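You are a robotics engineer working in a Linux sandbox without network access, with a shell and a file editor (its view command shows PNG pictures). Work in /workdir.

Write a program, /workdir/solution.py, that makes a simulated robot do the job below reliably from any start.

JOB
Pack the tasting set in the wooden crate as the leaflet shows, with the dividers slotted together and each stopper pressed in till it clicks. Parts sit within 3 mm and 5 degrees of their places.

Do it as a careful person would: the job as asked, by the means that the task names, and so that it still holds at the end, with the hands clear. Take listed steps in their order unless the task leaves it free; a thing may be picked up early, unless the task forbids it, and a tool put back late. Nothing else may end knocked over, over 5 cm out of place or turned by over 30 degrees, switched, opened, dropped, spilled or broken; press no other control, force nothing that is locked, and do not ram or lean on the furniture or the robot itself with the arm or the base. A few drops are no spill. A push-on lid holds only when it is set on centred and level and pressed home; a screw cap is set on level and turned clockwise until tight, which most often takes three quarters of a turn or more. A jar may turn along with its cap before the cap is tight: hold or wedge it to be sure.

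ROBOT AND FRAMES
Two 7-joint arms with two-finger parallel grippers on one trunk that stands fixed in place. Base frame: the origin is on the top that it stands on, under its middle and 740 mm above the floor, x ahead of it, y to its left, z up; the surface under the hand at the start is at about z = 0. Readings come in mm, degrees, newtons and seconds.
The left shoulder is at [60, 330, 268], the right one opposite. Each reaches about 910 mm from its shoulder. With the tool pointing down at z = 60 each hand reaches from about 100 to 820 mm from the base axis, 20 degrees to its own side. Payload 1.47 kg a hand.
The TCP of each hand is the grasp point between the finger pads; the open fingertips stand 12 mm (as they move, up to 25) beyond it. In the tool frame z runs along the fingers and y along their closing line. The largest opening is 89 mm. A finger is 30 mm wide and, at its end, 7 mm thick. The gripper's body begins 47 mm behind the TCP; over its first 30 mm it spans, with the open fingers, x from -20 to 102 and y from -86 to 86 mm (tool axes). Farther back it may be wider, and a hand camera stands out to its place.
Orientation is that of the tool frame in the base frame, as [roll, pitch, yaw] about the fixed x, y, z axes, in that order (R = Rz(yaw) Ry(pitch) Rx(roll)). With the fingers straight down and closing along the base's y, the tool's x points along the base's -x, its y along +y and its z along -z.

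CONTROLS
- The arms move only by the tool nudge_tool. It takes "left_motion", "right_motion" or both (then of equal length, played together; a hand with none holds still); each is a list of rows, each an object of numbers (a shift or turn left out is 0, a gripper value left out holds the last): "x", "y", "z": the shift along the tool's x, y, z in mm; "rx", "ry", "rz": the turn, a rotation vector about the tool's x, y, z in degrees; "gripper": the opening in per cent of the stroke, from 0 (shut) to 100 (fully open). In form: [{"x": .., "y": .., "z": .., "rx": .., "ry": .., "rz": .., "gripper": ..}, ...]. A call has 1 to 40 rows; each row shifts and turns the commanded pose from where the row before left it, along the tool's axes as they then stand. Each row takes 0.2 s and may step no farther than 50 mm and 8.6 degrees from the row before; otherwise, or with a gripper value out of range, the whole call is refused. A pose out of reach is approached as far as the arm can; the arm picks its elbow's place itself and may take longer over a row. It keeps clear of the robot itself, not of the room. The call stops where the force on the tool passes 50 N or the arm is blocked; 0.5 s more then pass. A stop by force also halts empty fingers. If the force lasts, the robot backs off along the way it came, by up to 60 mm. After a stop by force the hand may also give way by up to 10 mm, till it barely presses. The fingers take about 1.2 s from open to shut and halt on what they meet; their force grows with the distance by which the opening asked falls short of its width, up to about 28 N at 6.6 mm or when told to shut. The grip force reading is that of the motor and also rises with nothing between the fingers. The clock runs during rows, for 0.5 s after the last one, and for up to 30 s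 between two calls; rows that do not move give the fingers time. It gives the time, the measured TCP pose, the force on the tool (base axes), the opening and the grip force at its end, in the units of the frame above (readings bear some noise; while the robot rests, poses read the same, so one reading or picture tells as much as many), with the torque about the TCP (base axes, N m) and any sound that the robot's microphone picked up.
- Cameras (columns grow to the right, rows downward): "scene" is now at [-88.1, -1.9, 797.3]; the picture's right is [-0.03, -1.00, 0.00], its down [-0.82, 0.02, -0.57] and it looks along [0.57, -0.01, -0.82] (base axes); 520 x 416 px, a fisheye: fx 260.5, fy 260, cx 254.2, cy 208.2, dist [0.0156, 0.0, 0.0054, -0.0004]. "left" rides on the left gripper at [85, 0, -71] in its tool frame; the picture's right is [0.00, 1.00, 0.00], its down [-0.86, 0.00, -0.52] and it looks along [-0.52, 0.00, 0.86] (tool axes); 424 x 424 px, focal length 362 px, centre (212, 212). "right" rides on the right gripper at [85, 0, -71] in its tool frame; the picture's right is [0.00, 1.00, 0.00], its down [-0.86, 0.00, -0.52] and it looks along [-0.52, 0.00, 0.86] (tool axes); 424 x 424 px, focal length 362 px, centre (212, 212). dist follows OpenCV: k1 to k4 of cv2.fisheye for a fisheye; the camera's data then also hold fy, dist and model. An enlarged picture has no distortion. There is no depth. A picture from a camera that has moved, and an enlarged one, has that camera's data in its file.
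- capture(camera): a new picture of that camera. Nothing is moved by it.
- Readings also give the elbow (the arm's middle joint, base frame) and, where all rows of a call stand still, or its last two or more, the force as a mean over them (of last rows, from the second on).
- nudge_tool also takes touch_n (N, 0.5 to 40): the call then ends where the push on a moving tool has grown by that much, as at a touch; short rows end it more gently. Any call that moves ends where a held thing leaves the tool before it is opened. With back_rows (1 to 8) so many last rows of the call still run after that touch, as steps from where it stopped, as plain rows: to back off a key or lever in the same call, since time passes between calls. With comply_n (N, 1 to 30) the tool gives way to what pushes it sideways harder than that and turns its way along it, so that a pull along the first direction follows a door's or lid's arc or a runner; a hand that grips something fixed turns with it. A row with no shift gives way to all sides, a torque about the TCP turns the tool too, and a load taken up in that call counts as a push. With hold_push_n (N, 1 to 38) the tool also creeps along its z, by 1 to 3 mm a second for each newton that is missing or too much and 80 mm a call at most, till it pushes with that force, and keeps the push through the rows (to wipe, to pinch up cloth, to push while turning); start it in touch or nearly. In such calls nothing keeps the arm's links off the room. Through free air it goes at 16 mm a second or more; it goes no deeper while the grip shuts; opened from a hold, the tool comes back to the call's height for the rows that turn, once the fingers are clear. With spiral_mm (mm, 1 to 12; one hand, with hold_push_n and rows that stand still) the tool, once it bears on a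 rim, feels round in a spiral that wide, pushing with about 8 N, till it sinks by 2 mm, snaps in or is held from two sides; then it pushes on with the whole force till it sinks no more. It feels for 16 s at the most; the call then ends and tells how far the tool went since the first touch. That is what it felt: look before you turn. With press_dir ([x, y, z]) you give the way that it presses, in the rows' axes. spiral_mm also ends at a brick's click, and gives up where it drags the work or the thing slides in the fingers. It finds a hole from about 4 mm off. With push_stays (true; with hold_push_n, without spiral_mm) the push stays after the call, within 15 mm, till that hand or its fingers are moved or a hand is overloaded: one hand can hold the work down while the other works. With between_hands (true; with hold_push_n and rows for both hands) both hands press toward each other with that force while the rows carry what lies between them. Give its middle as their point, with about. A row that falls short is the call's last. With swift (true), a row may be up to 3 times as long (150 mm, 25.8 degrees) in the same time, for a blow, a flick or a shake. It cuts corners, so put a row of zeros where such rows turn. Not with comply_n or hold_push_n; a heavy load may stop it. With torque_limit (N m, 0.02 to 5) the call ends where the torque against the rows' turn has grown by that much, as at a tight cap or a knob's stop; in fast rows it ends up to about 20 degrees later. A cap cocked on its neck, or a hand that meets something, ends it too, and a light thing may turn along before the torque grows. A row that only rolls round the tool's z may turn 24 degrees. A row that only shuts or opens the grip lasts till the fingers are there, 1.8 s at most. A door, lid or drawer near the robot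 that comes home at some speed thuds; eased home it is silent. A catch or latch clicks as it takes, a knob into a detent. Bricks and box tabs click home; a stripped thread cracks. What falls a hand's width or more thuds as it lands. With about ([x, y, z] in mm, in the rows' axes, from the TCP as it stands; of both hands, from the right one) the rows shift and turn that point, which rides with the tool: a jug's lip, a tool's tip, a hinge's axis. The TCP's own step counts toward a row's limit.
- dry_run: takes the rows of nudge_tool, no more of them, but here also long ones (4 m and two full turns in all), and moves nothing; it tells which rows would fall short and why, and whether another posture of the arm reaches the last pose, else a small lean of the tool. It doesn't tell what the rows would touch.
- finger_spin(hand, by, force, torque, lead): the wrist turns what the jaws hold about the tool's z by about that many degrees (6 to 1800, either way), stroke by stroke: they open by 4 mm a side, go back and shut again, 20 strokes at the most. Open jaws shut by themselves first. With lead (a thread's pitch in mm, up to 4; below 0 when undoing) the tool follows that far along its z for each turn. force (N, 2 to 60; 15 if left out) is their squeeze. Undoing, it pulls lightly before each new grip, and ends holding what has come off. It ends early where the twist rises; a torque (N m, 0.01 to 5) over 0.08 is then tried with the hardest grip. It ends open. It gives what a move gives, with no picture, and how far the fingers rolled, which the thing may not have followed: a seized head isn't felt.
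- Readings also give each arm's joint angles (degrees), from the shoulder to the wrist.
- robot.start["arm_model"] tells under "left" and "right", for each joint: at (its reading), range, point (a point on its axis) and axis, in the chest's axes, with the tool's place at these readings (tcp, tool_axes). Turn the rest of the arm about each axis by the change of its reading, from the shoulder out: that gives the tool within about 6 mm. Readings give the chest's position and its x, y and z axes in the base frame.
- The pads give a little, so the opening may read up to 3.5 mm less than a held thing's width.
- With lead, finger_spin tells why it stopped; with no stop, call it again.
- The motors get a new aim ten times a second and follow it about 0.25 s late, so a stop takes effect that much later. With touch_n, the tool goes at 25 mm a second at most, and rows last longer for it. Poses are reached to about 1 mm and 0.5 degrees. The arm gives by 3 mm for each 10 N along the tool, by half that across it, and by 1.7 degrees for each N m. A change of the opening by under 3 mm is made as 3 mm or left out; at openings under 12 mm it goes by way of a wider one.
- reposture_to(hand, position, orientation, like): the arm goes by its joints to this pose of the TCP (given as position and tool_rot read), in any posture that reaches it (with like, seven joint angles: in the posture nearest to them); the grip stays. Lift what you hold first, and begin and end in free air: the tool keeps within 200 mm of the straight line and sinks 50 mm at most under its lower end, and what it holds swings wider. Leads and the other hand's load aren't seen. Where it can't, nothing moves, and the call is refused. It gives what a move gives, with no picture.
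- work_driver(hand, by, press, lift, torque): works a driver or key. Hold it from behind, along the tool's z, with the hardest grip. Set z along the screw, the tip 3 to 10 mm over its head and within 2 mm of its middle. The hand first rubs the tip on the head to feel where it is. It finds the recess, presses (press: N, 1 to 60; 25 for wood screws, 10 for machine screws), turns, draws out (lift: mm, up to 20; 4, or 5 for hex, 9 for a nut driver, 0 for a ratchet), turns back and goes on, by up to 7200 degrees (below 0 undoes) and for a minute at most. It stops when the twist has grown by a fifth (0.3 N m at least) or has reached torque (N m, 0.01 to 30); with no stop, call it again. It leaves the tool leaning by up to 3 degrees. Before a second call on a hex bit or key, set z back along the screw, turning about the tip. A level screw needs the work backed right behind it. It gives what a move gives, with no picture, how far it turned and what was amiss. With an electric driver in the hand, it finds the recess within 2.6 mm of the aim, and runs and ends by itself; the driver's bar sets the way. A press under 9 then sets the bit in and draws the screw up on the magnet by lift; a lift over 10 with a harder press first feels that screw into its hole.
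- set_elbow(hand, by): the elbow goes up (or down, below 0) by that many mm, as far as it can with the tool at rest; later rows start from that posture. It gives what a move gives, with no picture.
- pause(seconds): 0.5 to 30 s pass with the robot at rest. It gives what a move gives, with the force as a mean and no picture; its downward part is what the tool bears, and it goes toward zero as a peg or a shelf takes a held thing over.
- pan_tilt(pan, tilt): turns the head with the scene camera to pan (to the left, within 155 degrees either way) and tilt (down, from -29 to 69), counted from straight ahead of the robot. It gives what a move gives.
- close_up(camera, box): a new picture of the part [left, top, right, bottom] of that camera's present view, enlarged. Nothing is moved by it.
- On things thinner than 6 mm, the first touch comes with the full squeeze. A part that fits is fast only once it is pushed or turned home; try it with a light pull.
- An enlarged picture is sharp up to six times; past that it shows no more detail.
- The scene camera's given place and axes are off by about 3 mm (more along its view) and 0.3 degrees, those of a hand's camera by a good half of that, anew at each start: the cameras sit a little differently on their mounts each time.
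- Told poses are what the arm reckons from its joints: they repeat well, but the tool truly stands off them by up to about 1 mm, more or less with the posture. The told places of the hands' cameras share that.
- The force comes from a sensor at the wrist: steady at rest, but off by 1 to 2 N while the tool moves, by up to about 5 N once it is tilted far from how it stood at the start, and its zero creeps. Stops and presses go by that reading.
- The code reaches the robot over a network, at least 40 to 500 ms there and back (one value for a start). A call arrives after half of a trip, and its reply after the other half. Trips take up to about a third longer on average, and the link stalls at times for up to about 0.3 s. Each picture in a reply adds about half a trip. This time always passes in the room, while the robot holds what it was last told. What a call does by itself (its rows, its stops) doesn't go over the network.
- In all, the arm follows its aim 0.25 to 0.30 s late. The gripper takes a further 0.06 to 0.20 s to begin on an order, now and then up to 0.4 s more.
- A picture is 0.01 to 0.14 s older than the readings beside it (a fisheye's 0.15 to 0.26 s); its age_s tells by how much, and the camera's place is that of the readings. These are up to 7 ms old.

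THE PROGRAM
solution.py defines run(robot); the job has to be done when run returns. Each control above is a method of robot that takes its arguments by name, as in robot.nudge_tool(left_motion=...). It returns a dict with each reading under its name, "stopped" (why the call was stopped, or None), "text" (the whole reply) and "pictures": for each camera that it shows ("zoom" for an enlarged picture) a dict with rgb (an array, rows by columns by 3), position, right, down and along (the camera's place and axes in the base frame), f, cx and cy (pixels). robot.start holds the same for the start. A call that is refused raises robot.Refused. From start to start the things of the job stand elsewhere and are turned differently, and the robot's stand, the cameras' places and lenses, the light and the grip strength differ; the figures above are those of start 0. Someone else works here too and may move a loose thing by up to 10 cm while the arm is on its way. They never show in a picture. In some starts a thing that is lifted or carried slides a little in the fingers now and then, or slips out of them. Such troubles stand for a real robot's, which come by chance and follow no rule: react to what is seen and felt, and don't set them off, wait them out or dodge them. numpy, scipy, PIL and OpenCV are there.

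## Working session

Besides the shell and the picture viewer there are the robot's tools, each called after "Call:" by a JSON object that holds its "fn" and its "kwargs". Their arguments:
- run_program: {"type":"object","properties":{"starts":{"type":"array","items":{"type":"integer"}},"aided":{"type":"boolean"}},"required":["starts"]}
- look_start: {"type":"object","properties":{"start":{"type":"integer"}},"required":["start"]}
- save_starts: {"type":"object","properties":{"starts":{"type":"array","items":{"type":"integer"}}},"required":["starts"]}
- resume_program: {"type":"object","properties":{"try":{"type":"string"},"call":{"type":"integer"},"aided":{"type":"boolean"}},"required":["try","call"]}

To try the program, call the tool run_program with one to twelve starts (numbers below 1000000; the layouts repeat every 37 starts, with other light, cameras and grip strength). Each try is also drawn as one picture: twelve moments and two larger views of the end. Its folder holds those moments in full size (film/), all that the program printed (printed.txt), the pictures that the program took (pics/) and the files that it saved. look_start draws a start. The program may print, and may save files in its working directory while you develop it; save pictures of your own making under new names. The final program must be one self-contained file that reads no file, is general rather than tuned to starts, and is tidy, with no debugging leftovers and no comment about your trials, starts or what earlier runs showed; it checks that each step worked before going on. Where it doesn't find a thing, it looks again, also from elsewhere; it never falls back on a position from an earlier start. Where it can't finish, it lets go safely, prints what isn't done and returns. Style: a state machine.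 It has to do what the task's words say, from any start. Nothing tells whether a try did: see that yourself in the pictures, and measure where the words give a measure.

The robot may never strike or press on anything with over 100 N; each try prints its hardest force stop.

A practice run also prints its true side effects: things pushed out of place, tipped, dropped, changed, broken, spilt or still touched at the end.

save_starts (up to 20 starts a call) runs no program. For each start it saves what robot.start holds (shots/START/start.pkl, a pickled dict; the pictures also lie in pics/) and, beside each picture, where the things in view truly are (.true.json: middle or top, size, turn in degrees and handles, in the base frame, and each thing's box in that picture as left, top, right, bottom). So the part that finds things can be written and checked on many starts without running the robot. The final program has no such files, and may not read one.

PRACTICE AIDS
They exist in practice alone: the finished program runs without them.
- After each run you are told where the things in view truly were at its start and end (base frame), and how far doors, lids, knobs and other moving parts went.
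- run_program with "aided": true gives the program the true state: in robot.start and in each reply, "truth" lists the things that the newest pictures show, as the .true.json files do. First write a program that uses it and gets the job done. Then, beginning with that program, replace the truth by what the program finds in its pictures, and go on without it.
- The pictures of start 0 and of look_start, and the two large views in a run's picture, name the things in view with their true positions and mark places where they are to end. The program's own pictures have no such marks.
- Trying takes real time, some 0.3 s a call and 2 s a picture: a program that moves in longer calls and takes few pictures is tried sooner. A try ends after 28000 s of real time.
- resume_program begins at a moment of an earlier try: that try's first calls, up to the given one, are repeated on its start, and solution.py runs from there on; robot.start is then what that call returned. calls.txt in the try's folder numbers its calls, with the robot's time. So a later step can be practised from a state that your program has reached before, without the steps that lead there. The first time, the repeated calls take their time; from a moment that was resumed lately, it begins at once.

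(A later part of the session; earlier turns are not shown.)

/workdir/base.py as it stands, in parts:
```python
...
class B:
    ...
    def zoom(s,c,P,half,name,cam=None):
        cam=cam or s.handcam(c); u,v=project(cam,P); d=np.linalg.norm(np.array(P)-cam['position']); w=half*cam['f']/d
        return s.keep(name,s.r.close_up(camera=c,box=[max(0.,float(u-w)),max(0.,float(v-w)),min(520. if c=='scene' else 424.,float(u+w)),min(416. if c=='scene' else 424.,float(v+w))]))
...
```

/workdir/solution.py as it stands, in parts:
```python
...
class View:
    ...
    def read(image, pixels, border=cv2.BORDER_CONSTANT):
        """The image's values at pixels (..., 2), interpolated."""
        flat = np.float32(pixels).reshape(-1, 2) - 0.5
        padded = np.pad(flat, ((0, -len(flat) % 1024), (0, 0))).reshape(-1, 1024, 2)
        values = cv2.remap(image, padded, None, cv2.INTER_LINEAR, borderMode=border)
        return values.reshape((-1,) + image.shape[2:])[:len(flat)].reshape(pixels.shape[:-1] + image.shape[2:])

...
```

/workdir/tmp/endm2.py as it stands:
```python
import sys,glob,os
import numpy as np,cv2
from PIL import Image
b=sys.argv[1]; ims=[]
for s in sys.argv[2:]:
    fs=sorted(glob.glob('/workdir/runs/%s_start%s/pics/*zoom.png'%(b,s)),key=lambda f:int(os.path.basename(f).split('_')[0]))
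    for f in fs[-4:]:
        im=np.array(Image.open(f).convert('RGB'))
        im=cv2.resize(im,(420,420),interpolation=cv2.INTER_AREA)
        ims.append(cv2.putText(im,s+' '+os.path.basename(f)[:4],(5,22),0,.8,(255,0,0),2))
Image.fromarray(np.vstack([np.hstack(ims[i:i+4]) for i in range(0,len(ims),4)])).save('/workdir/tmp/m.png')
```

View /workdir/tmp/m.png

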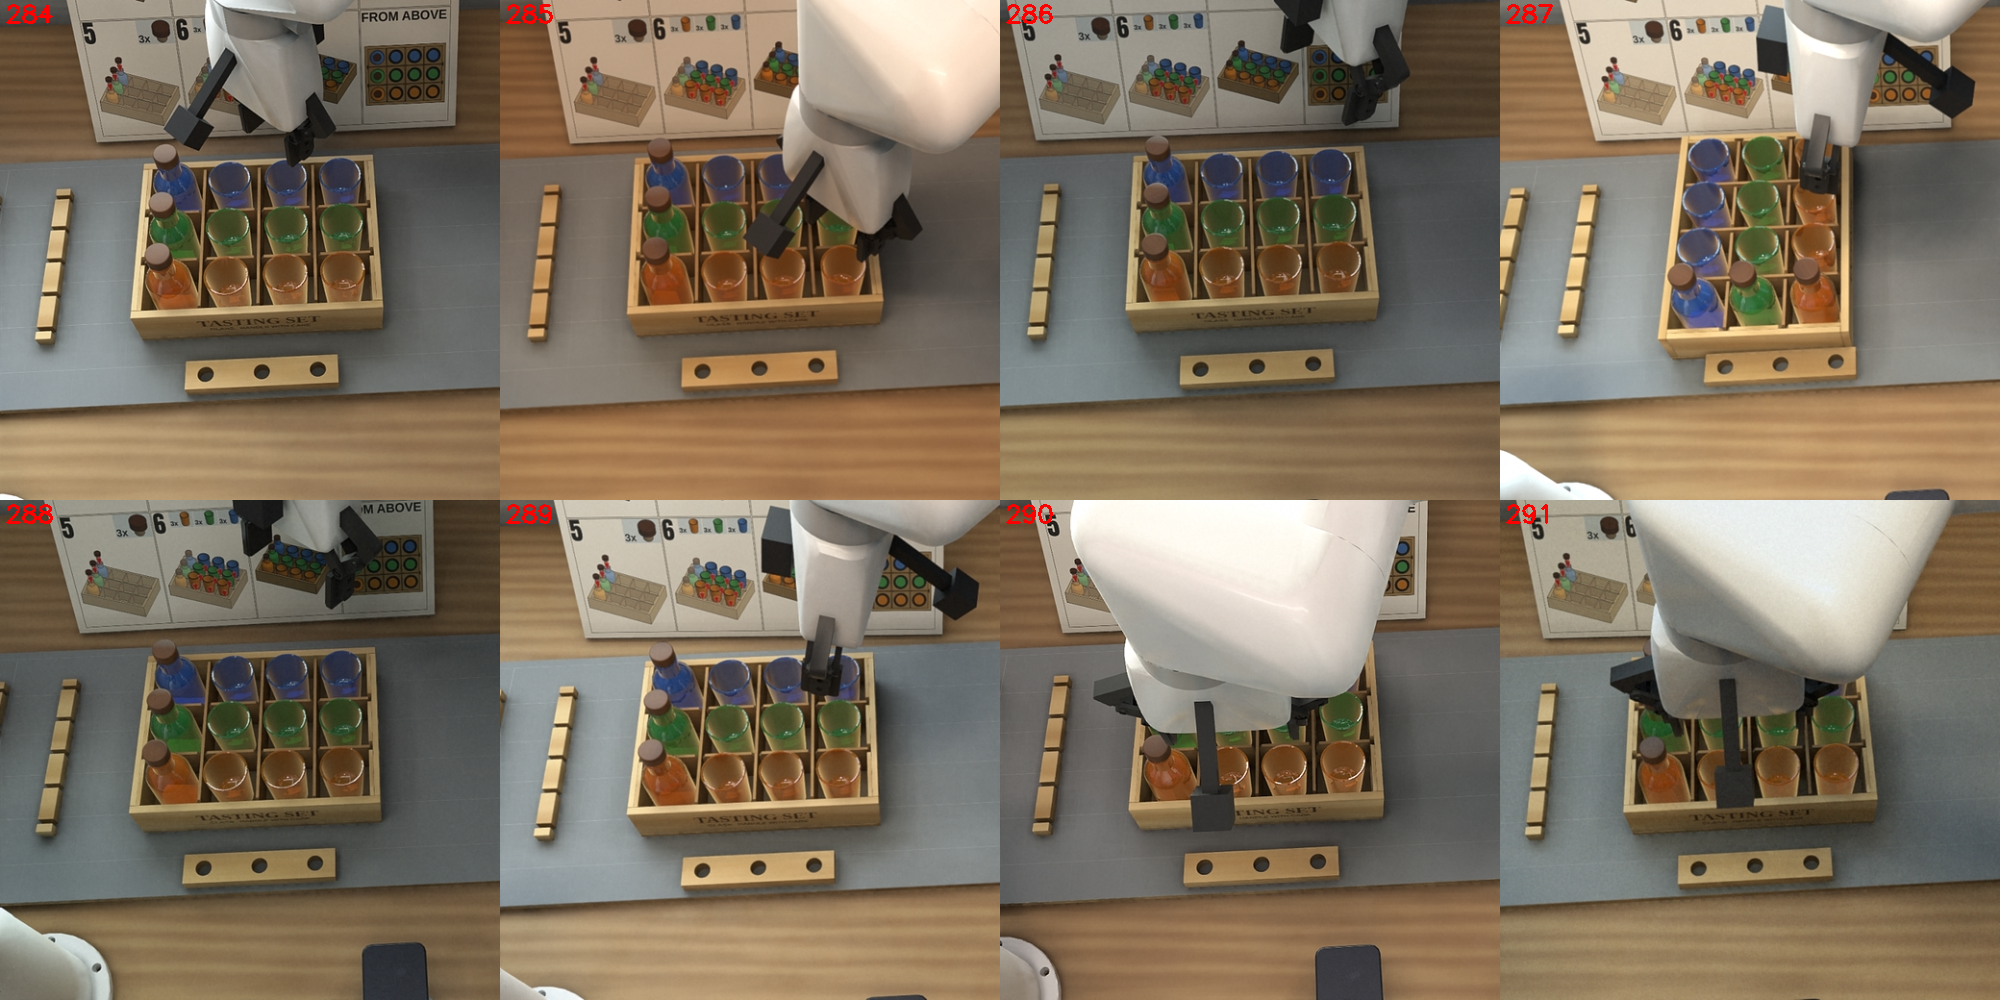

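```bash
cd /workdir; sed -n 2755,2887p solution.py; grep -n "pressed" solution.py; python3 tmp/endm2.py 055 285 290 291
```

```text
        if station is None:
            raise Trouble("the fingers can't be brought there")
        return station

    def feel_top(self, top, touch):
        """Come down on a point with shut fingers; gives how far above it they were stopped."""
        station = self.station_over(top)
        if not self.is_at(station.above):
            self.travel(station.above, station.q)
        self.arms.grip(self.hand, 0)
        return self.lower(station, 0.0, touch)

    def tamp_divider(self):
        """Press a divider home, and feel that its top is level with the rim."""
        world = self.world
        self.tries["tamp", self.place] += 1
        top = world.crate.out(self.place.pose.out(DIVIDER_HEIGHT * Z))
        height = self.feel_top(top, 9.0)
        self.back_off()
        if abs(height) > 2.5:
            raise Trouble(f"the {self.place} isn't in its seat")
        world.seated.append(self.place)
        astray = world.missing_lengths() or any(other.fallen for other in world.dividers)
        return self.find_rack if astray else self.choose

    def press_stopper(self):
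        """Press in small steps till it clicks, while keeping the fingers from dragging the bottle."""
        world, arms = self.world, self.arms
        self.tries["press", self.place] += 1
        self.use(self.hand or "right")
        stopper = stopper_on(world.packed[self.place].moved(world.crate))
        station = self.station_over(stopper.along(STOPPER.half))
        self.travel(station.above, station.q, 40.0)
        self.inspect(self.place)
        stopper, unloaded = stopper_on(world.packed[self.place].moved(world.crate)), arms.force(self.hand)
        height = self.feel_top(stopper.along(STOPPER.half), 3.0)
        if height > 7:
            return self.find_askew
        if height < -4:
            world.corked.remove(self.place)
            raise Trouble("the stopper isn't on its bottle")
        shifts, clicked = [], False
        while not clicked and (push := arms.force(self.hand) - unloaded)[2] < 36 and len(shifts) < 16:
            shifts.append((push / 3).clip(-1, 1) * [1, 1, 0] - 2.5 * Z)
            arms.shift(self.hand, shifts[-1:])
            clicked = "snap" in arms.readings["text"] or "click" in arms.readings["text"]
        arms.shift(self.hand, [-shift for shift in reversed(shifts)])
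        self.back_off()
        if clicked:
            world.pressed.add(self.place)
        self.arms.grip(self.hand, 40.0)
        self.inspect(self.place)
        return self.choose

    def find_askew(self):
        """Find how a stopper lies that is on its bottle but not in the neck, to take it anew."""
        world = self.world
        self.back_off()
        mouth = world.packed[self.place].moved(world.crate).along(BOTTLE.half - 2)
        views = list(self.views_around(mouth + STOPPER.half * Z, 4 * STOPPER.half, 3))
        finder = Finder(views, lambda points, upright=True: np.full(points.shape[:-1], mouth[2]),
                        (mouth[:2] - 25, mouth[:2] + 25))
        world.corked.remove(self.place)
        world.loose += finder.find([STOPPER], "brown")
        return self.choose

    # ------------------------------------------------------------ states: ending and recovering

    def review(self):
        """Look the crate over from several sides."""
        world = self.world
        self.use("right")
        views = []
        for view in self.views_around(world.crate.p + CRATE_HEIGHT * Z, 160, 3):
            self.sight_crate(view)
            view.pose = world.crate.inverse() @ view.pose
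            views.append(view)
        if not views:
            raise Trouble("the camera can't be brought to the crate")
        for view in views:
            view.pose = world.crate @ view.pose
        for place in list(world.packed):
            if seen := self.sight_packed(views, place):
                world.packed[place] = seen
            elif place not in world.corked:
                del world.packed[place]
        self.reviewed = True
        self.tries["review"] += 1
        return self.survey if world.unseen() and self.tries["review"] < 3 else self.choose

    def recover(self):
        """Get the fingers out, put down what they still hold, and look at everything anew."""
        arms = self.arms
        arms.rest()
        if self.grasp and isinstance(self.grasp.thing, Divider):
            self.strays.append(self.grasp.thing.moved(arms.tool(self.hand)))
        if self.grasp and arms.gap(self.hand) < 0.5 * self.grasp.width:
            self.grasp = None
        if self.world.other_arm is not None:
            return self.withdraw
        self.back_off()
        if self.grasp is None:
            return self.survey
        self.place = None
        for station in (self.planner.refuge(self.hand, self.grasp), self.plan.pick):
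            if station and self.try_travel(station.above, station.q):
                self.plan.put = station
                return self.set_down
        self.work_free()
        raise Trouble(f"the {self.grasp.thing} can't be put down")

    def finish(self):
        world = self.world
        try:
            while world.other_arm is not None:
                self.withdraw()
            if self.grasp:
                self.travel(self.plan.pick.above, self.plan.pick.q)
                self.lower(self.plan.pick, 0.0)
                self.let_go()
            self.back_off()
            self.use(None)
        except (Trouble, self.robot.Refused) as trouble:
            print(f"The hand could not be cleared: {trouble}")
        undone = ([f"{seat} not seated" for seat in DIVIDER_SEATS if seat not in world.seated]
                  + [f"{place} not packed" for place in BOTTLE_PLACES + GLASS_PLACES if place not in world.packed]
                  + [f"{place} not centred" for place, solid in world.packed.items() if dist(solid.p, place.p) > 3]
                  + [f"stopper of the {place} not clicked in" for place in BOTTLE_PLACES if place not in world.pressed])
        print("Not done: " + ", ".join(undone) if undone else "The tasting set is packed.")


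def run(robot):
    Job(robot).run()
1177:def stopper_on(bottle, pressed=False):
1178:    """A stopper in the bottle's mouth; it stands a little proud till it is pressed in."""
1179:    return Solid(STOPPER, "brown", bottle.along(BOTTLE.half + STOPPER.half - CORK_LENGTH + (not pressed)), bottle.axis)
1230:        self.corked, self.pressed = set(), set()    # places of bottles
2308:        shown = stopper_on(solid, place in world.pressed) if place in world.corked else solid
2477:            if place in world.corked - world.pressed and self.tries["press", place] < 8:
2804:            world.pressed.add(self.place)
2882:                  + [f"stopper of the {place} not clicked in" for place in BOTTLE_PLACES if place not in world.pressed])
```

View /workdir/tmp/m.png

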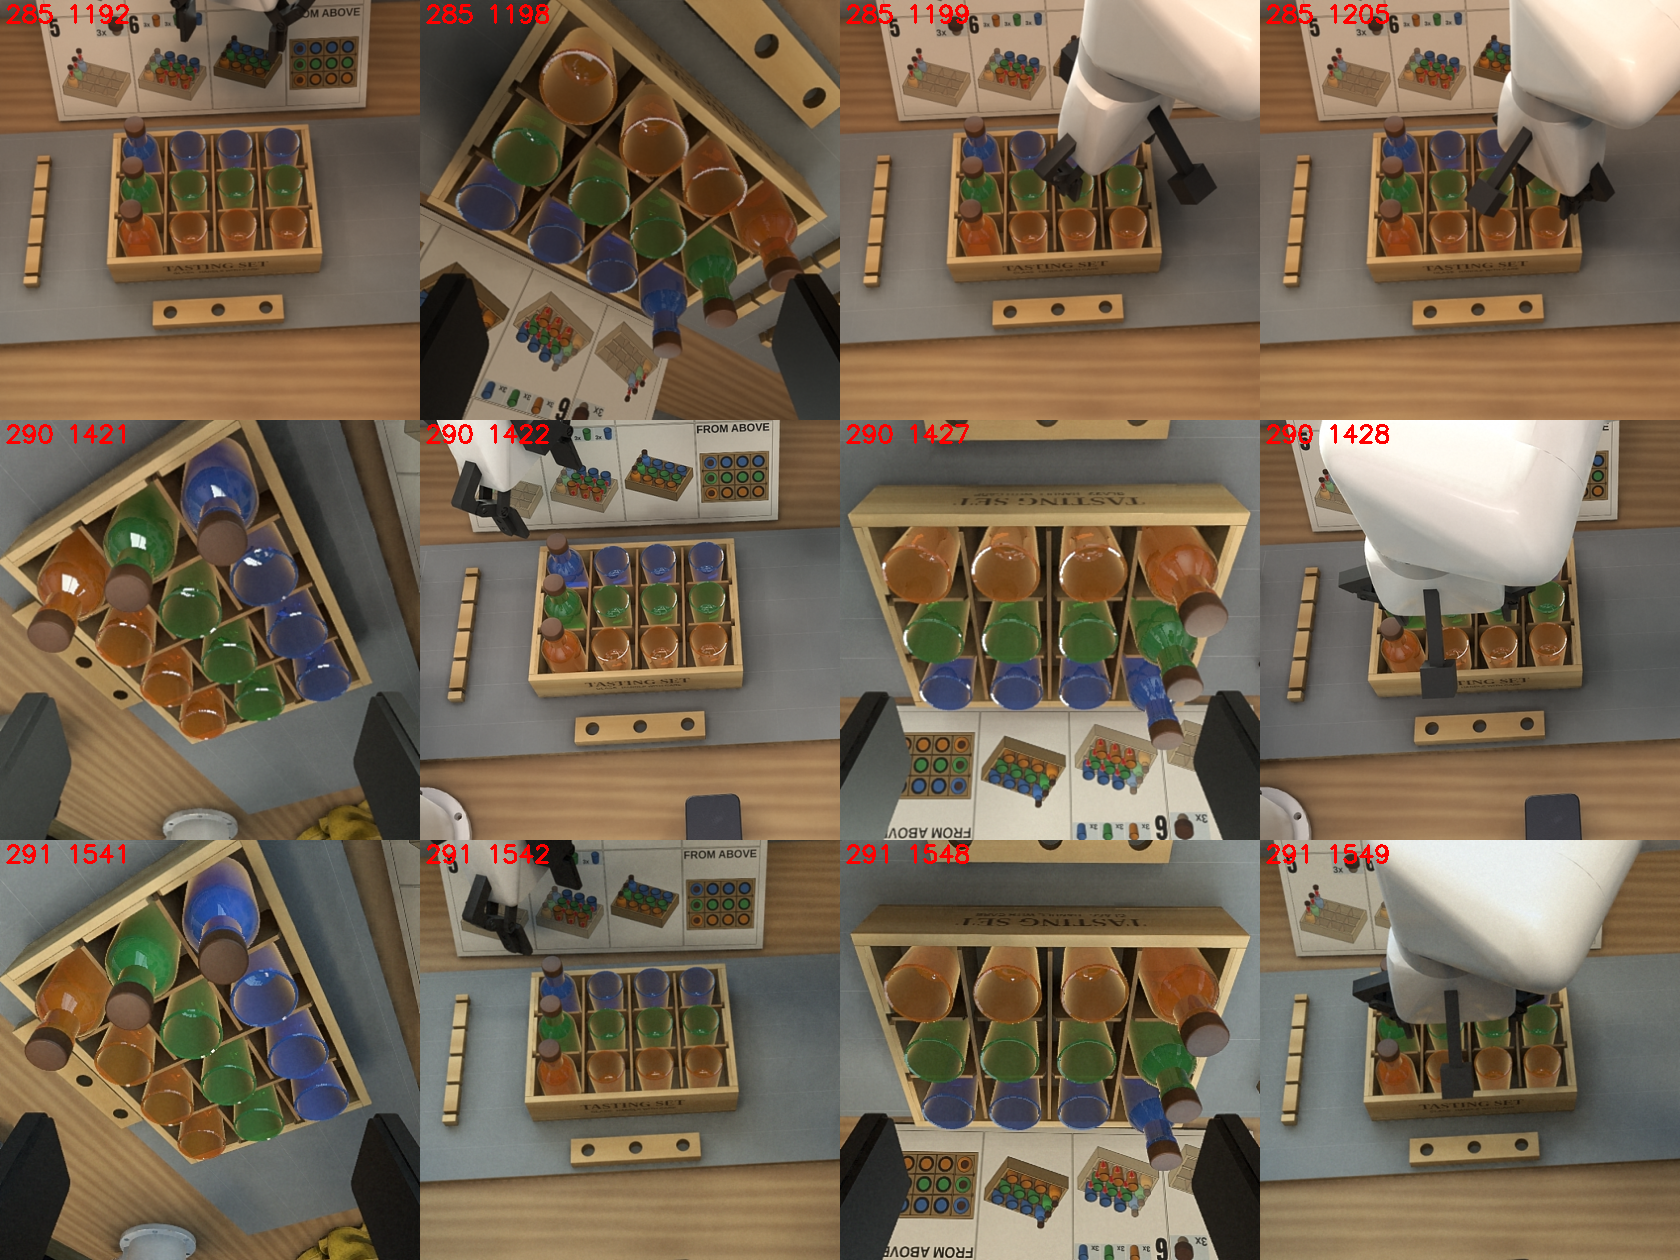

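View /workdir/runs/055_start287/film.png

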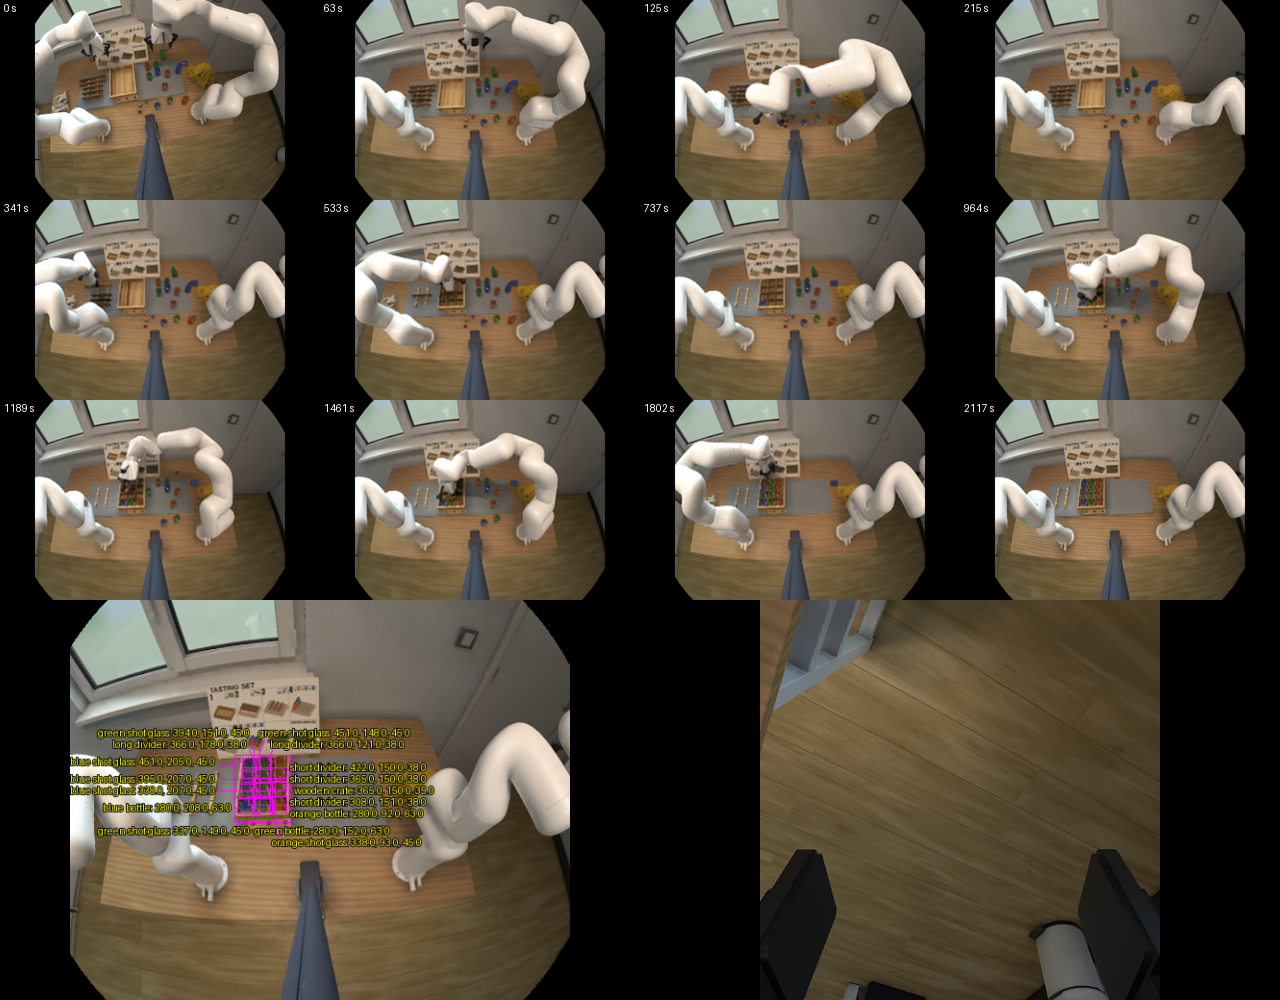

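```bash
cd /workdir; grep -nE "open\(|pickle|imwrite|\.save\(|np\.load|truth|time\.sleep|TODO|debug|trial|earlier run|start [0-9]" solution.py; echo "--- imports/prints"; grep -nE "^(import|from) |print\(" solution.py; echo "--- troubles"; grep -H Trouble runs/054_start*/printed.txt runs/055_start*/printed.txt | cut -c1-190
```

```text
--- imports/prints
8:import math
9:from collections import Counter
10:from copy import copy
11:from dataclasses import dataclass, replace
12:from functools import lru_cache
13:from itertools import permutations, product
15:import cv2
16:import numpy as np
17:from scipy.optimize import linear_sum_assignment
18:from scipy.spatial import cKDTree
19:from scipy.spatial.distance import cdist
20:from scipy.spatial.transform import Rotation
2010:                print(f"Trouble in state {state.__name__}: {trouble}")
2878:            print(f"The hand could not be cleared: {trouble}")
2883:        print("Not done: " + ", ".join(undone) if undone else "The tasting set is packed.")
--- troubles
runs/054_start277/printed.txt:Trouble in state take: the orange bottle isn't seen where it was
runs/054_start277/printed.txt:Trouble in state take: the stopper isn't seen where it was
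runs/054_start278/printed.txt:Trouble in state take: stopped in row 5 (left hand): the held thing left the tool; the commanded pose is now the measured one
runs/054_start278/printed.txt:Trouble in state take: stopped in row 4 (right hand): the arm was blocked (arm near the robot's body); the commanded pose is now the measured one
runs/054_start278/printed.txt:Trouble in state take: stopped in row 4 (right hand): the arm was blocked (arm near the robot's body); the commanded pose is now the measured one
runs/054_start280/printed.txt:Trouble in state take: the fingers met something on their way to the green glass
runs/054_start281/printed.txt:Trouble in state set_down: the orange bottle lands on something
runs/054_start282/printed.txt:Trouble in state take: the fingers didn't get hold of the stopper
runs/055_start285/printed.txt:Trouble in state take: the stopper isn't seen where it was
runs/055_start285/printed.txt:Trouble in state seat_solid: the blue glass doesn't go in
runs/055_start286/printed.txt:Trouble in state take: stopped in row 5 (left hand): the held thing left the tool; the commanded pose is now the measured one
runs/055_start286/printed.txt:Trouble in state take: stopped in row 5 (left hand): the held thing left the tool; the commanded pose is now the measured one
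runs/055_start287/printed.txt:Trouble in state take: stopped in row 5 (right hand): the held thing left the tool; the commanded pose is now the measured one
runs/055_start287/printed.txt:Trouble in state take: the green glass isn't seen where it was
runs/055_start288/printed.txt:Trouble in state take: the stopper isn't seen where it was
runs/055_start288/printed.txt:Trouble in state take: the fingers didn't get hold of the stopper
runs/055_start289/printed.txt:Trouble in state take: the fingers didn't get hold of the blue glass
runs/055_start291/printed.txt:Trouble in state carry: stopped in row 7 (right hand): the held thing left the tool; the commanded pose is now the measured one
runs/055_start291/printed.txt:Trouble in state take: stopped in row 5 (right hand): the held thing left the tool; the commanded pose is now the measured one
```

Call:
{"fn": "run_program", "kwargs": {"starts": [292,293,294,295,296,297,298,299]}}

```text
start 292: the program ran to its end; ended at 1455 s after 976 calls; force stops 0; side effects: none; picture: runs/056_start292/film.png
truly, at the start (base frame, mm): wooden crate middle [388.0, 86.0, 35.0], turned -96.0 degrees; long divider middle [405.0, 348.0, 32.0], turned -90.0 degrees; long divider middle [445.0, 348.0, 32.0], turned -90.0 degrees; short divider middle [285.0, 340.0, 32.0], turned -90.0 degrees; short divider middle [325.0, 340.0, 32.0], turned -90.0 degrees; short divider middle [365.0, 340.0, 32.0], turned -90.0 degrees; blue bottle middle [357.0, -284.0, 57.0], turned 90.0 degrees; blue shot glass middle [170.0, -124.0, 30.0], turned 170.0 degrees; blue shot glass middle [357.0, -156.0, 39.0], turned 90.0 degrees; blue shot glass middle [555.0, -340.0, 20.0], turned -106.0 degrees; green bottle middle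 [456.0, -222.0, 57.0], turned -90.0 degrees; green shot glass middle [259.0, -148.0, 39.0], turned 25.0 degrees; green shot glass middle [337.0, -88.0, 39.0], turned -151.0 degrees; green shot glass middle [444.0, -156.0, 39.0], turned 90.0 degrees; orange bottle middle [244.0, -313.0, 57.0], turned 148.0 degrees; orange shot glass middle [444.0, -92.0, 39.0], turned 90.0 degrees
truly, at the end (base frame, mm): wooden crate middle [389.0, 87.0, 35.0], turned -96.0 degrees; long divider middle [418.0, 85.0, 38.0], turned -96.0 degrees; long divider middle [361.0, 90.0, 38.0], turned -96.0 degrees; short divider middle [394.0, 144.0, 38.0], turned 175.0 degrees; short divider middle [390.0, 88.0, 38.0], turned 174.0 degrees; short divider middle [384.0, 31.0, 38.0], turned 175.0 degrees; blue bottle middle [454.0, 167.0, 63.0], turned 90.0 degrees; blue shot glass middle [445.0, 54.0, 45.0], turned -176.0 degrees; blue shot glass middle [449.0, 110.0, 45.0], turned 90.0 degrees; blue shot glass middle [437.0, -4.0, 45.0], turned 102.0 degrees; green bottle middle [398.0, 173.0, 63.0], turned -90.0 degrees; green shot glass middle [381.0, 1.0, 45.0], turned 25.0 degrees; green shot glass middle [392.0, 115.0, 45.0], turned -106.0 degrees; green shot glass middle [387.0, 58.0, 45.0], turned 75.0 degrees; orange bottle middle [341.0, 178.0, 63.0], turned 148.0 degrees; orange shot glass middle [336.0, 121.0, 45.0], turned 165.0 degrees
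The tasting set is packed.

start 293: the program ran to its end; ended at 1580 s after 1043 calls; force stops 0; side effects: none; picture: runs/056_start293/film.png
truly, at the start (base frame, mm): wooden crate middle [365.0, 30.0, 35.0], turned -90.0 degrees; long divider middle [405.0, 298.0, 32.0], turned -90.0 degrees; long divider middle [445.0, 298.0, 32.0], turned -90.0 degrees; short divider middle [285.0, 290.0, 32.0], turned -90.0 degrees; short divider middle [325.0, 290.0, 32.0], turned -90.0 degrees; short divider middle [365.0, 290.0, 32.0], turned -90.0 degrees; blue bottle middle [357.0, -334.0, 57.0], turned 90.0 degrees; blue shot glass middle [163.0, -161.0, 30.0], turned -84.0 degrees; blue shot glass middle [357.0, -206.0, 39.0], turned 90.0 degrees; blue shot glass middle [444.0, -270.0, 39.0], turned 90.0 degrees; green bottle middle [418.0, -431.0, 22.0], turned -6.0 degrees; green shot glass middle [270.0, -270.0, 39.0], turned 90.0 degrees; green shot glass middle [357.0, -142.0, 39.0], turned 90.0 degrees; green shot glass middle [496.0, -214.0, 39.0], turned 178.0 degrees; orange bottle middle [208.0, -340.0, 57.0], turned -103.0 degrees; orange shot glass middle [444.0, -142.0, 39.0], turned 90.0 degrees
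truly, at the end (base frame, mm): wooden crate middle [367.0, 31.0, 35.0], turned -90.0 degrees; long divider middle [396.0, 30.0, 38.0], turned -90.0 degrees; long divider middle [339.0, 30.0, 38.0], turned -90.0 degrees; short divider middle [368.0, 86.0, 38.0], turned -180.0 degrees; short divider middle [368.0, 30.0, 38.0], turned -180.0 degrees; short divider middle [368.0, -27.0, 38.0], turned -180.0 degrees; blue bottle middle [424.0, 117.0, 63.0], turned 90.0 degrees; blue shot glass middle [424.0, 2.0, 45.0], turned 25.0 degrees; blue shot glass middle [423.0, 60.0, 45.0], turned 89.0 degrees; blue shot glass middle [424.0, -56.0, 45.0], turned 105.0 degrees; green bottle middle [367.0, 116.0, 63.0], turned 53.0 degrees; green shot glass middle [367.0, -55.0, 45.0], turned 45.0 degrees; green shot glass middle [367.0, 59.0, 45.0], turned 90.0 degrees; green shot glass middle [368.0, 3.0, 45.0], turned -121.0 degrees; orange bottle middle [311.0, 117.0, 63.0], turned -103.0 degrees; orange shot glass middle [311.0, 59.0, 45.0], turned 45.0 degrees
The tasting set is packed.

start 294: the program ran to its end; ended at 2132 s after 1192 calls; force stops 0; side effects: none; picture: runs/056_start294/film.png
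truly, at the start (base frame, mm): wooden crate middle [365.0, 30.0, 35.0], turned -90.0 degrees; long divider middle [405.0, 298.0, 32.0], turned -90.0 degrees; long divider middle [445.0, 298.0, 32.0], turned -90.0 degrees; short divider middle [285.0, 290.0, 32.0], turned -90.0 degrees; short divider middle [325.0, 290.0, 32.0], turned -90.0 degrees; short divider middle [365.0, 290.0, 32.0], turned -90.0 degrees; blue bottle middle [365.0, -349.0, 57.0], turned 153.0 degrees; blue shot glass middle [270.0, -142.0, 39.0], turned 90.0 degrees; blue shot glass middle [357.0, -206.0, 39.0], turned 90.0 degrees; blue shot glass middle [558.0, -226.0, 19.0], turned 92.0 degrees; green bottle middle [482.0, -436.0, 22.0], turned 178.0 degrees; green shot glass middle [260.0, -217.0, 39.0], turned -33.0 degrees; green shot glass middle [357.0, -142.0, 39.0], turned 90.0 degrees; green shot glass middle [437.0, -240.0, 39.0], turned 75.0 degrees; orange bottle middle [180.0, -362.0, 51.0], turned 166.0 degrees; orange shot glass middle [444.0, -142.0, 39.0], turned 90.0 degrees
truly, at the end (base frame, mm): wooden crate middle [366.0, 31.0, 35.0], turned -90.0 degrees; long divider middle [395.0, 30.0, 38.0], turned -90.0 degrees; long divider middle [338.0, 30.0, 38.0], turned -90.0 degrees; short divider middle [366.0, 87.0, 38.0], turned 180.0 degrees; short divider middle [367.0, 30.0, 38.0], turned -180.0 degrees; short divider middle [367.0, -27.0, 38.0], turned 180.0 degrees; blue bottle middle [423.0, 117.0, 63.0], turned 152.0 degrees; blue shot glass middle [424.0, 59.0, 45.0], turned 90.0 degrees; blue shot glass middle [424.0, 2.0, 45.0], turned 75.0 degrees; blue shot glass middle [424.0, -55.0, 45.0], turned -161.0 degrees; green bottle middle [366.0, 117.0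, 63.0], turned -124.0 degrees; green shot glass middle [366.0, 3.0, 45.0], turned 13.0 degrees; green shot glass middle [366.0, 58.0, 45.0], turned 90.0 degrees; green shot glass middle [367.0, -54.0, 45.0], turned 105.0 degrees; orange bottle middle [308.0, 117.0, 63.0], turned 152.0 degrees; orange shot glass middle [310.0, 60.0, 45.0], turned 135.0 degrees
The tasting set is packed.

start 295: the program ran to its end; ended at 2022 s after 1325 calls; force stops 0; side effects: none; picture: runs/056_start295/film.png
truly, at the start (base frame, mm): wooden crate middle [365.0, 130.0, 35.0], turned -90.0 degrees; long divider middle [405.0, 398.0, 32.0], turned -90.0 degrees; long divider middle [445.0, 398.0, 32.0], turned -90.0 degrees; short divider middle [285.0, 390.0, 32.0], turned -90.0 degrees; short divider middle [325.0, 390.0, 32.0], turned -90.0 degrees; short divider middle [365.0, 390.0, 32.0], turned -90.0 degrees; blue bottle middle [377.0, -348.0, 26.0], turned -86.0 degrees; blue shot glass middle [155.0, -77.0, 19.0], turned 94.0 degrees; blue shot glass middle [357.0, -106.0, 39.0], turned 90.0 degrees; blue shot glass middle [444.0, -170.0, 39.0], turned 90.0 degrees; green bottle middle [492.0, -240.0, 57.0], turned -19.0 degrees; green shot glass middle [268.0, -45.0, 39.0], turned -168.0 degrees; green shot glass middle [357.0, -42.0, 39.0], turned 90.0 degrees; green shot glass middle [444.0, -106.0, 39.0], turned 90.0 degrees; orange bottle middle [270.0, -234.0, 57.0], turned 90.0 degrees; orange shot glass middle [444.0, -42.0, 39.0], turned 90.0 degrees
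truly, at the end (base frame, mm): wooden crate middle [366.0, 130.0, 35.0], turned -90.0 degrees; long divider middle [395.0, 129.0, 38.0], turned -90.0 degrees; long divider middle [338.0, 129.0, 38.0], turned -90.0 degrees; short divider middle [366.0, 186.0, 38.0], turned -180.0 degrees; short divider middle [366.0, 129.0, 38.0], turned -180.0 degrees; short divider middle [367.0, 72.0, 38.0], turned -180.0 degrees; blue bottle middle [423.0, 215.0, 63.0], turned -10.0 degrees; blue shot glass middle [423.0, 46.0, 45.0], turned -71.0 degrees; blue shot glass middle [422.0, 158.0, 45.0], turned 120.0 degrees; blue shot glass middle [424.0, 101.0, 45.0], turned 90.0 degrees; green bottle middle [366.0, 215.0, 63.0], turned -19.0 degrees; green shot glass middle [365.0, 103.0, 45.0], turned 162.0 degrees; green shot glass middle [366.0, 159.0, 45.0], turned 90.0 degrees; green shot glass middle [365.0, 45.0, 45.0], turned 75.0 degrees; orange bottle middle [308.0, 216.0, 63.0], turned 90.0 degrees; orange shot glass middle [309.0, 158.0, 45.0], turned 135.0 degrees
The tasting set is packed.

start 296: the program ran to its end; ended at 1715 s after 1079 calls; force stops 0; side effects: none; picture: runs/056_start296/film.png
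truly, at the start (base frame, mm): wooden crate middle [315.0, 130.0, 35.0], turned -90.0 degrees; long divider middle [355.0, 398.0, 32.0], turned -90.0 degrees; long divider middle [395.0, 398.0, 32.0], turned -90.0 degrees; short divider middle [235.0, 390.0, 32.0], turned -90.0 degrees; short divider middle [275.0, 390.0, 32.0], turned -90.0 degrees; short divider middle [315.0, 390.0, 32.0], turned -90.0 degrees; blue bottle middle [309.0, -264.0, 57.0], turned 121.0 degrees; blue shot glass middle [180.0, -100.0, 39.0], turned -58.0 degrees; blue shot glass middle [272.0, -108.0, 39.0], turned -18.0 degrees; blue shot glass middle [363.0, -172.0, 39.0], turned -92.0 degrees; green bottle middle [383.0, -264.0, 57.0], turned -152.0 degrees; green shot glass middle [77.0, -59.0, 30.0], turned 83.0 degrees; green shot glass middle [314.0, -35.0, 39.0], turned 107.0 degrees; green shot glass middle [394.0, -106.0, 39.0], turned 90.0 degrees; orange bottle middle [232.0, -249.0, 57.0], turned -92.0 degrees; orange shot glass middle [394.0, -42.0, 39.0], turned 90.0 degrees
truly, at the end (base frame, mm): wooden crate middle [315.0, 131.0, 35.0], turned -90.0 degrees; long divider middle [344.0, 132.0, 38.0], turned -90.0 degrees; long divider middle [286.0, 132.0, 38.0], turned -90.0 degrees; short divider middle [315.0, 189.0, 38.0], turned -180.0 degrees; short divider middle [315.0, 131.0, 38.0], turned -180.0 degrees; short divider middle [315.0, 75.0, 38.0], turned -180.0 degrees; blue bottle middle [373.0, 216.0, 63.0], turned 121.0 degrees; blue shot glass middle [372.0, 102.0, 45.0], turned -12.0 degrees; blue shot glass middle [372.0, 158.0, 45.0], turned -18.0 degrees; blue shot glass middle [372.0, 46.0, 45.0], turned -62.0 degrees; green bottle middle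 [316.0, 217.0, 63.0], turned -152.0 degrees; green shot glass middle [315.0, 46.0, 45.0], turned 83.0 degrees; green shot glass middle [315.0, 158.0, 45.0], turned 167.0 degrees; green shot glass middle [316.0, 103.0, 45.0], turned 136.0 degrees; orange bottle middle [259.0, 217.0, 63.0], turned -91.0 degrees; orange shot glass middle [257.0, 159.0, 45.0], turned 75.0 degrees
Trouble in state take: the fingers didn't get hold of the green glass
The tasting set is packed.

start 297: the program ran to its end; ended at 1746 s after 1107 calls; force stops 0; side effects: none; picture: runs/056_start297/film.png
truly, at the start (base frame, mm): wooden crate middle [365.0, 30.0, 35.0], turned -90.0 degrees; long divider middle [405.0, 298.0, 32.0], turned -90.0 degrees; long divider middle [445.0, 298.0, 32.0], turned -90.0 degrees; short divider middle [285.0, 290.0, 32.0], turned -90.0 degrees; short divider middle [325.0, 290.0, 32.0], turned -90.0 degrees; short divider middle [365.0, 290.0, 32.0], turned -90.0 degrees; blue bottle middle [383.0, -352.0, 57.0], turned 43.0 degrees; blue shot glass middle [149.0, -160.0, 30.0], turned -1.0 degrees; blue shot glass middle [559.0, -239.0, 20.0], turned -92.0 degrees; blue shot glass middle [444.0, -270.0, 39.0], turned 90.0 degrees; green bottle middle [472.0, -354.0, 57.0], turned -92.0 degrees; green shot glass middle [207.0, -241.0, 39.0], turned -169.0 degrees; green shot glass middle [357.0, -142.0, 39.0], turned 90.0 degrees; green shot glass middle [444.0, -206.0, 39.0], turned 90.0 degrees; orange bottle middle [274.0, -311.0, 57.0], turned -42.0 degrees; orange shot glass middle [444.0, -142.0, 39.0], turned 90.0 degrees
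truly, at the end (base frame, mm): wooden crate middle [366.0, 31.0, 35.0], turned -90.0 degrees; long divider middle [395.0, 31.0, 38.0], turned -90.0 degrees; long divider middle [338.0, 31.0, 38.0], turned -90.0 degrees; short divider middle [367.0, 88.0, 38.0], turned -180.0 degrees; short divider middle [367.0, 31.0, 38.0], turned 180.0 degrees; short divider middle [366.0, -26.0, 38.0], turned -180.0 degrees; blue bottle middle [424.0, 116.0, 63.0], turned 43.0 degrees; blue shot glass middle [423.0, 59.0, 45.0], turned 125.0 degrees; blue shot glass middle [423.0, -55.0, 45.0], turned 35.0 degrees; blue shot glass middle [423.0, 2.0, 45.0], turned 105.0 degrees; green bottle middle [367.0, 118.0, 63.0], turned -32.0 degrees; green shot glass middle [366.0, -55.0, 45.0], turned -157.0 degrees; green shot glass middle [366.0, 60.0, 45.0], turned 55.0 degrees; green shot glass middle [366.0, 2.0, 45.0], turned 150.0 degrees; orange bottle middle [311.0, 117.0, 63.0], turned -43.0 degrees; orange shot glass middle [309.0, 59.0, 45.0], turned 83.0 degrees
Trouble in state take: stopped in row 5 (left hand): the held thing left the tool; the commanded pose is now the measured one
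Trouble in state take: the fingers didn't get hold of the orange glass
The tasting set is packed.

start 298: the program ran to its end; ended at 1688 s after 996 calls; force stops 0; side effects: none; picture: runs/056_start298/film.png
truly, at the start (base frame, mm): wooden crate middle [315.0, 30.0, 35.0], turned -90.0 degrees; long divider middle [355.0, 298.0, 32.0], turned -90.0 degrees; long divider middle [395.0, 298.0, 32.0], turned -90.0 degrees; short divider middle [235.0, 290.0, 32.0], turned -90.0 degrees; short divider middle [275.0, 290.0, 32.0], turned -90.0 degrees; short divider middle [315.0, 290.0, 32.0], turned -90.0 degrees; blue bottle middle [291.0, -308.0, 57.0], turned -136.0 degrees; blue shot glass middle [220.0, -142.0, 39.0], turned 90.0 degrees; blue shot glass middle [504.0, -336.0, 20.0], turned -116.0 degrees; blue shot glass middle [394.0, -270.0, 39.0], turned 90.0 degrees; green bottle middle [394.0, -334.0, 57.0], turned 90.0 degrees; green shot glass middle [163.0, -207.0, 39.0], turned 4.0 degrees; green shot glass middle [283.0, -136.0, 39.0], turned 23.0 degrees; green shot glass middle [394.0, -206.0, 39.0], turned 90.0 degrees; orange bottle middle [189.0, -345.0, 57.0], turned -116.0 degrees; orange shot glass middle [394.0, -142.0, 39.0], turned 90.0 degrees
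truly, at the end (base frame, mm): wooden crate middle [316.0, 31.0, 35.0], turned -90.0 degrees; long divider middle [345.0, 30.0, 38.0], turned -90.0 degrees; long divider middle [288.0, 30.0, 38.0], turned -90.0 degrees; short divider middle [317.0, 87.0, 38.0], turned 180.0 degrees; short divider middle [316.0, 30.0, 38.0], turned 0.0 degrees; short divider middle [317.0, -28.0, 38.0], turned 180.0 degrees; blue bottle middle [374.0, 117.0, 63.0], turned -136.0 degrees; blue shot glass middle [374.0, 60.0, 45.0], turned -165.0 degrees; blue shot glass middle [373.0, -55.0, 45.0], turned 176.0 degrees; blue shot glass middle [374.0, 0.0, 45.0], turned 120.0 degrees; green bottle middle [316.0, 116.0, 63.0], turned 90.0 degrees; green shot glass middle [316.0, -55.0, 45.0], turned 4.0 degrees; green shot glass middle [316.0, 58.0, 45.0], turned 53.0 degrees; green shot glass middle [317.0, 1.0, 45.0], turned 121.0 degrees; orange bottle middle [260.0, 116.0, 63.0], turned -118.0 degrees; orange shot glass middle [260.0, 58.0, 45.0], turned 75.0 degrees
The tasting set is packed.

start 299: the program ran to its end; ended at 2248 s after 1402 calls; force stops 0; side effects: none; picture: runs/056_start299/film.png
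truly, at the start (base frame, mm): wooden crate middle [365.0, 30.0, 35.0], turned -90.0 degrees; long divider middle [405.0, 298.0, 32.0], turned -90.0 degrees; long divider middle [445.0, 298.0, 32.0], turned -90.0 degrees; short divider middle [285.0, 290.0, 32.0], turned -90.0 degrees; short divider middle [325.0, 290.0, 32.0], turned -90.0 degrees; short divider middle [365.0, 290.0, 32.0], turned -90.0 degrees; blue bottle middle [357.0, -334.0, 57.0], turned 90.0 degrees; blue shot glass middle [135.0, -164.0, 30.0], turned -175.0 degrees; blue shot glass middle [357.0, -206.0, 39.0], turned 90.0 degrees; blue shot glass middle [418.0, -340.0, 39.0], turned -174.0 degrees; green bottle middle [496.0, -338.0, 57.0], turned 46.0 degrees; green shot glass middle [164.0, -211.0, 20.0], turned 96.0 degrees; green shot glass middle [357.0, -142.0, 39.0], turned 90.0 degrees; green shot glass middle [562.0, -257.0, 20.0], turned -72.0 degrees; orange bottle middle [290.0, -359.0, 57.0], turned 109.0 degrees; orange shot glass middle [445.0, -166.0, 39.0], turned -112.0 degrees
truly, at the end (base frame, mm): wooden crate middle [366.0, 31.0, 35.0], turned -90.0 degrees; long divider middle [394.0, 31.0, 38.0], turned -90.0 degrees; long divider middle [337.0, 31.0, 38.0], turned -90.0 degrees; short divider middle [366.0, 88.0, 38.0], turned -180.0 degrees; short divider middle [366.0, 31.0, 38.0], turned -180.0 degrees; short divider middle [365.0, -26.0, 38.0], turned 180.0 degrees; blue bottle middle [424.0, 117.0, 63.0], turned 91.0 degrees; blue shot glass middle [423.0, 3.0, 45.0], turned -175.0 degrees; blue shot glass middle [423.0, 59.0, 45.0], turned 120.0 degrees; blue shot glass middle [423.0, -55.0, 45.0], turned -144.0 degrees; green bottle middle [366.0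, 117.0, 63.0], turned 46.0 degrees; green shot glass middle [365.0, 2.0, 45.0], turned 91.0 degrees; green shot glass middle [366.0, 60.0, 45.0], turned 75.0 degrees; green shot glass middle [366.0, -55.0, 45.0], turned -42.0 degrees; orange bottle middle [310.0, 116.0, 63.0], turned 110.0 degrees; orange shot glass middle [309.0, 61.0, 45.0], turned -97.0 degrees
Trouble in state take: stopped in row 5 (left hand): the held thing left the tool; the commanded pose is now the measured one
Trouble in state take: the fingers didn't get hold of the short divider
The tasting set is packed.
```

```bash
cd /workdir; cmp solution.py tmp/final_v2.py && echo same
python3 - <<'E'
src=open('tmp/off055.py').read()
head,tail=src[:src.index('D={')],src[src.index("row={"):]
D='''D={
292:((389,87,-96),[(418,85),(361,90)],[(394,144),(390,88),(384,31)],[(454,167),(398,173),(341,178)],[('b',445,54),('b',449,110),('b',437,-4),('g',381,1),('g',392,115),('g',387,58),('o',336,121)]),
293:((367,31,-90),[(396,30),(339,30)],[(368,86),(368,30),(368,-27)],[(424,117),(367,116),(311,117)],[('b',424,2),('b',423,60),('b',424,-56),('g',367,-55),('g',367,59),('g',368,3),('o',311,59)]),
294:((366,31,-90),[(395,30),(338,30)],[(366,87),(367,30),(367,-27)],[(423,117),(366,117),(308,117)],[('b',424,59),('b',424,2),('b',424,-55),('g',366,3),('g',366,58),('g',367,-54),('o',310,60)]),
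295:((366,130,-90),[(395,129),(338,129)],[(366,186),(366,129),(367,72)],[(423,215),(366,215),(308,216)],[('b',423,46),('b',422,158),('b',424,101),('g',365,103),('g',366,159),('g',365,45),('o',309,158)]),
296:((315,131,-90),[(344,132),(286,132)],[(315,189),(315,131),(315,75)],[(373,216),(316,217),(259,217)],[('b',372,102),('b',372,158),('b',372,46),('g',315,46),('g',315,158),('g',316,103),('o',257,159)]),
297:((366,31,-90),[(395,31),(338,31)],[(367,88),(367,31),(366,-26)],[(424,116),(367,118),(311,117)],[('b',423,59),('b',423,-55),('b',423,2),('g',366,-55),('g',366,60),('g',366,2),('o',309,59)]),
298:((316,31,-90),[(345,30),(288,30)],[(317,87),(316,30),(317,-28)],[(374,117),(316,116),(260,116)],[('b',374,60),('b',373,-55),('b',374,0),('g',316,-55),('g',316,58),('g',317,1),('o',260,58)]),
299:((366,31,-90),[(394,31),(337,31)],[(366,88),(366,31),(365,-26)],[(424,117),(366,117),(310,116)],[('b',423,3),('b',423,59),('b',423,-55),('g',365,2),('g',366,60),('g',366,-55),('o',309,61)]),
}
'''
exec(head+D+tail)
E
echo "slips:"; grep -c "left the tool" runs/05[456]_start*/printed.txt | grep -v ":0"
echo "missed grips:"; grep -c "get hold" runs/05[456]_start*/printed.txt | grep -v ":0"
cat > tmp/endm3.py <<'E'
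import sys,glob,os
import numpy as np,cv2
from PIL import Image
b=sys.argv[1]; ims=[]
for s in sys.argv[2:]:
    fs=sorted(glob.glob('/workdir/runs/%s_start%s/pics/*zoom.png'%(b,s)),key=lambda f:int(os.path.basename(f).split('_')[0]))
    for f in fs[-3:-1]:
        im=cv2.resize(np.array(Image.open(f).convert('RGB')),(420,420),interpolation=cv2.INTER_AREA)
        ims.append(cv2.putText(im,s,(5,22),0,.8,(255,0,0),2))
Image.fromarray(np.vstack([np.hstack(ims[i:i+4]) for i in range(0,len(ims),4)])).save('/workdir/tmp/m.png')
E
python3 tmp/endm3.py 056 292 293 294 295 296 297 298 299
```

```text
same
292 {'long': 1.2, 'short': 1.4, 'bottle': 1.1, 'glass': 2.6}
293 {'long': 1.1, 'short': 2.2, 'bottle': 1.1, 'glass': 1.5}
294 {'long': 1.1, 'short': 1.4, 'bottle': 1.1, 'glass': 1.5}
295 {'long': 1.1, 'short': 1.4, 'bottle': 1.1, 'glass': 1.8}
296 {'long': 1.1, 'short': 1.0, 'bottle': 1.1, 'glass': 1.5}
297 {'long': 0.5, 'short': 1.0, 'bottle': 2.1, 'glass': 0.5}
298 {'long': 1.1, 'short': 2.2, 'bottle': 1.1, 'glass': 2.7}
299 {'long': 0.5, 'short': 1.0, 'bottle': 1.1, 'glass': 1.5}
slips:
runs/054_start278/printed.txt:1
runs/055_start286/printed.txt:2
runs/055_start287/printed.txt:1
runs/055_start291/printed.txt:2
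runs/056_start297/printed.txt:1
runs/056_start299/printed.txt:1
missed grips:
runs/054_start282/printed.txt:1
runs/055_start288/printed.txt:1
runs/055_start289/printed.txt:1
runs/056_start296/printed.txt:1
runs/056_start297/printed.txt:1
runs/056_start299/printed.txt:1
```

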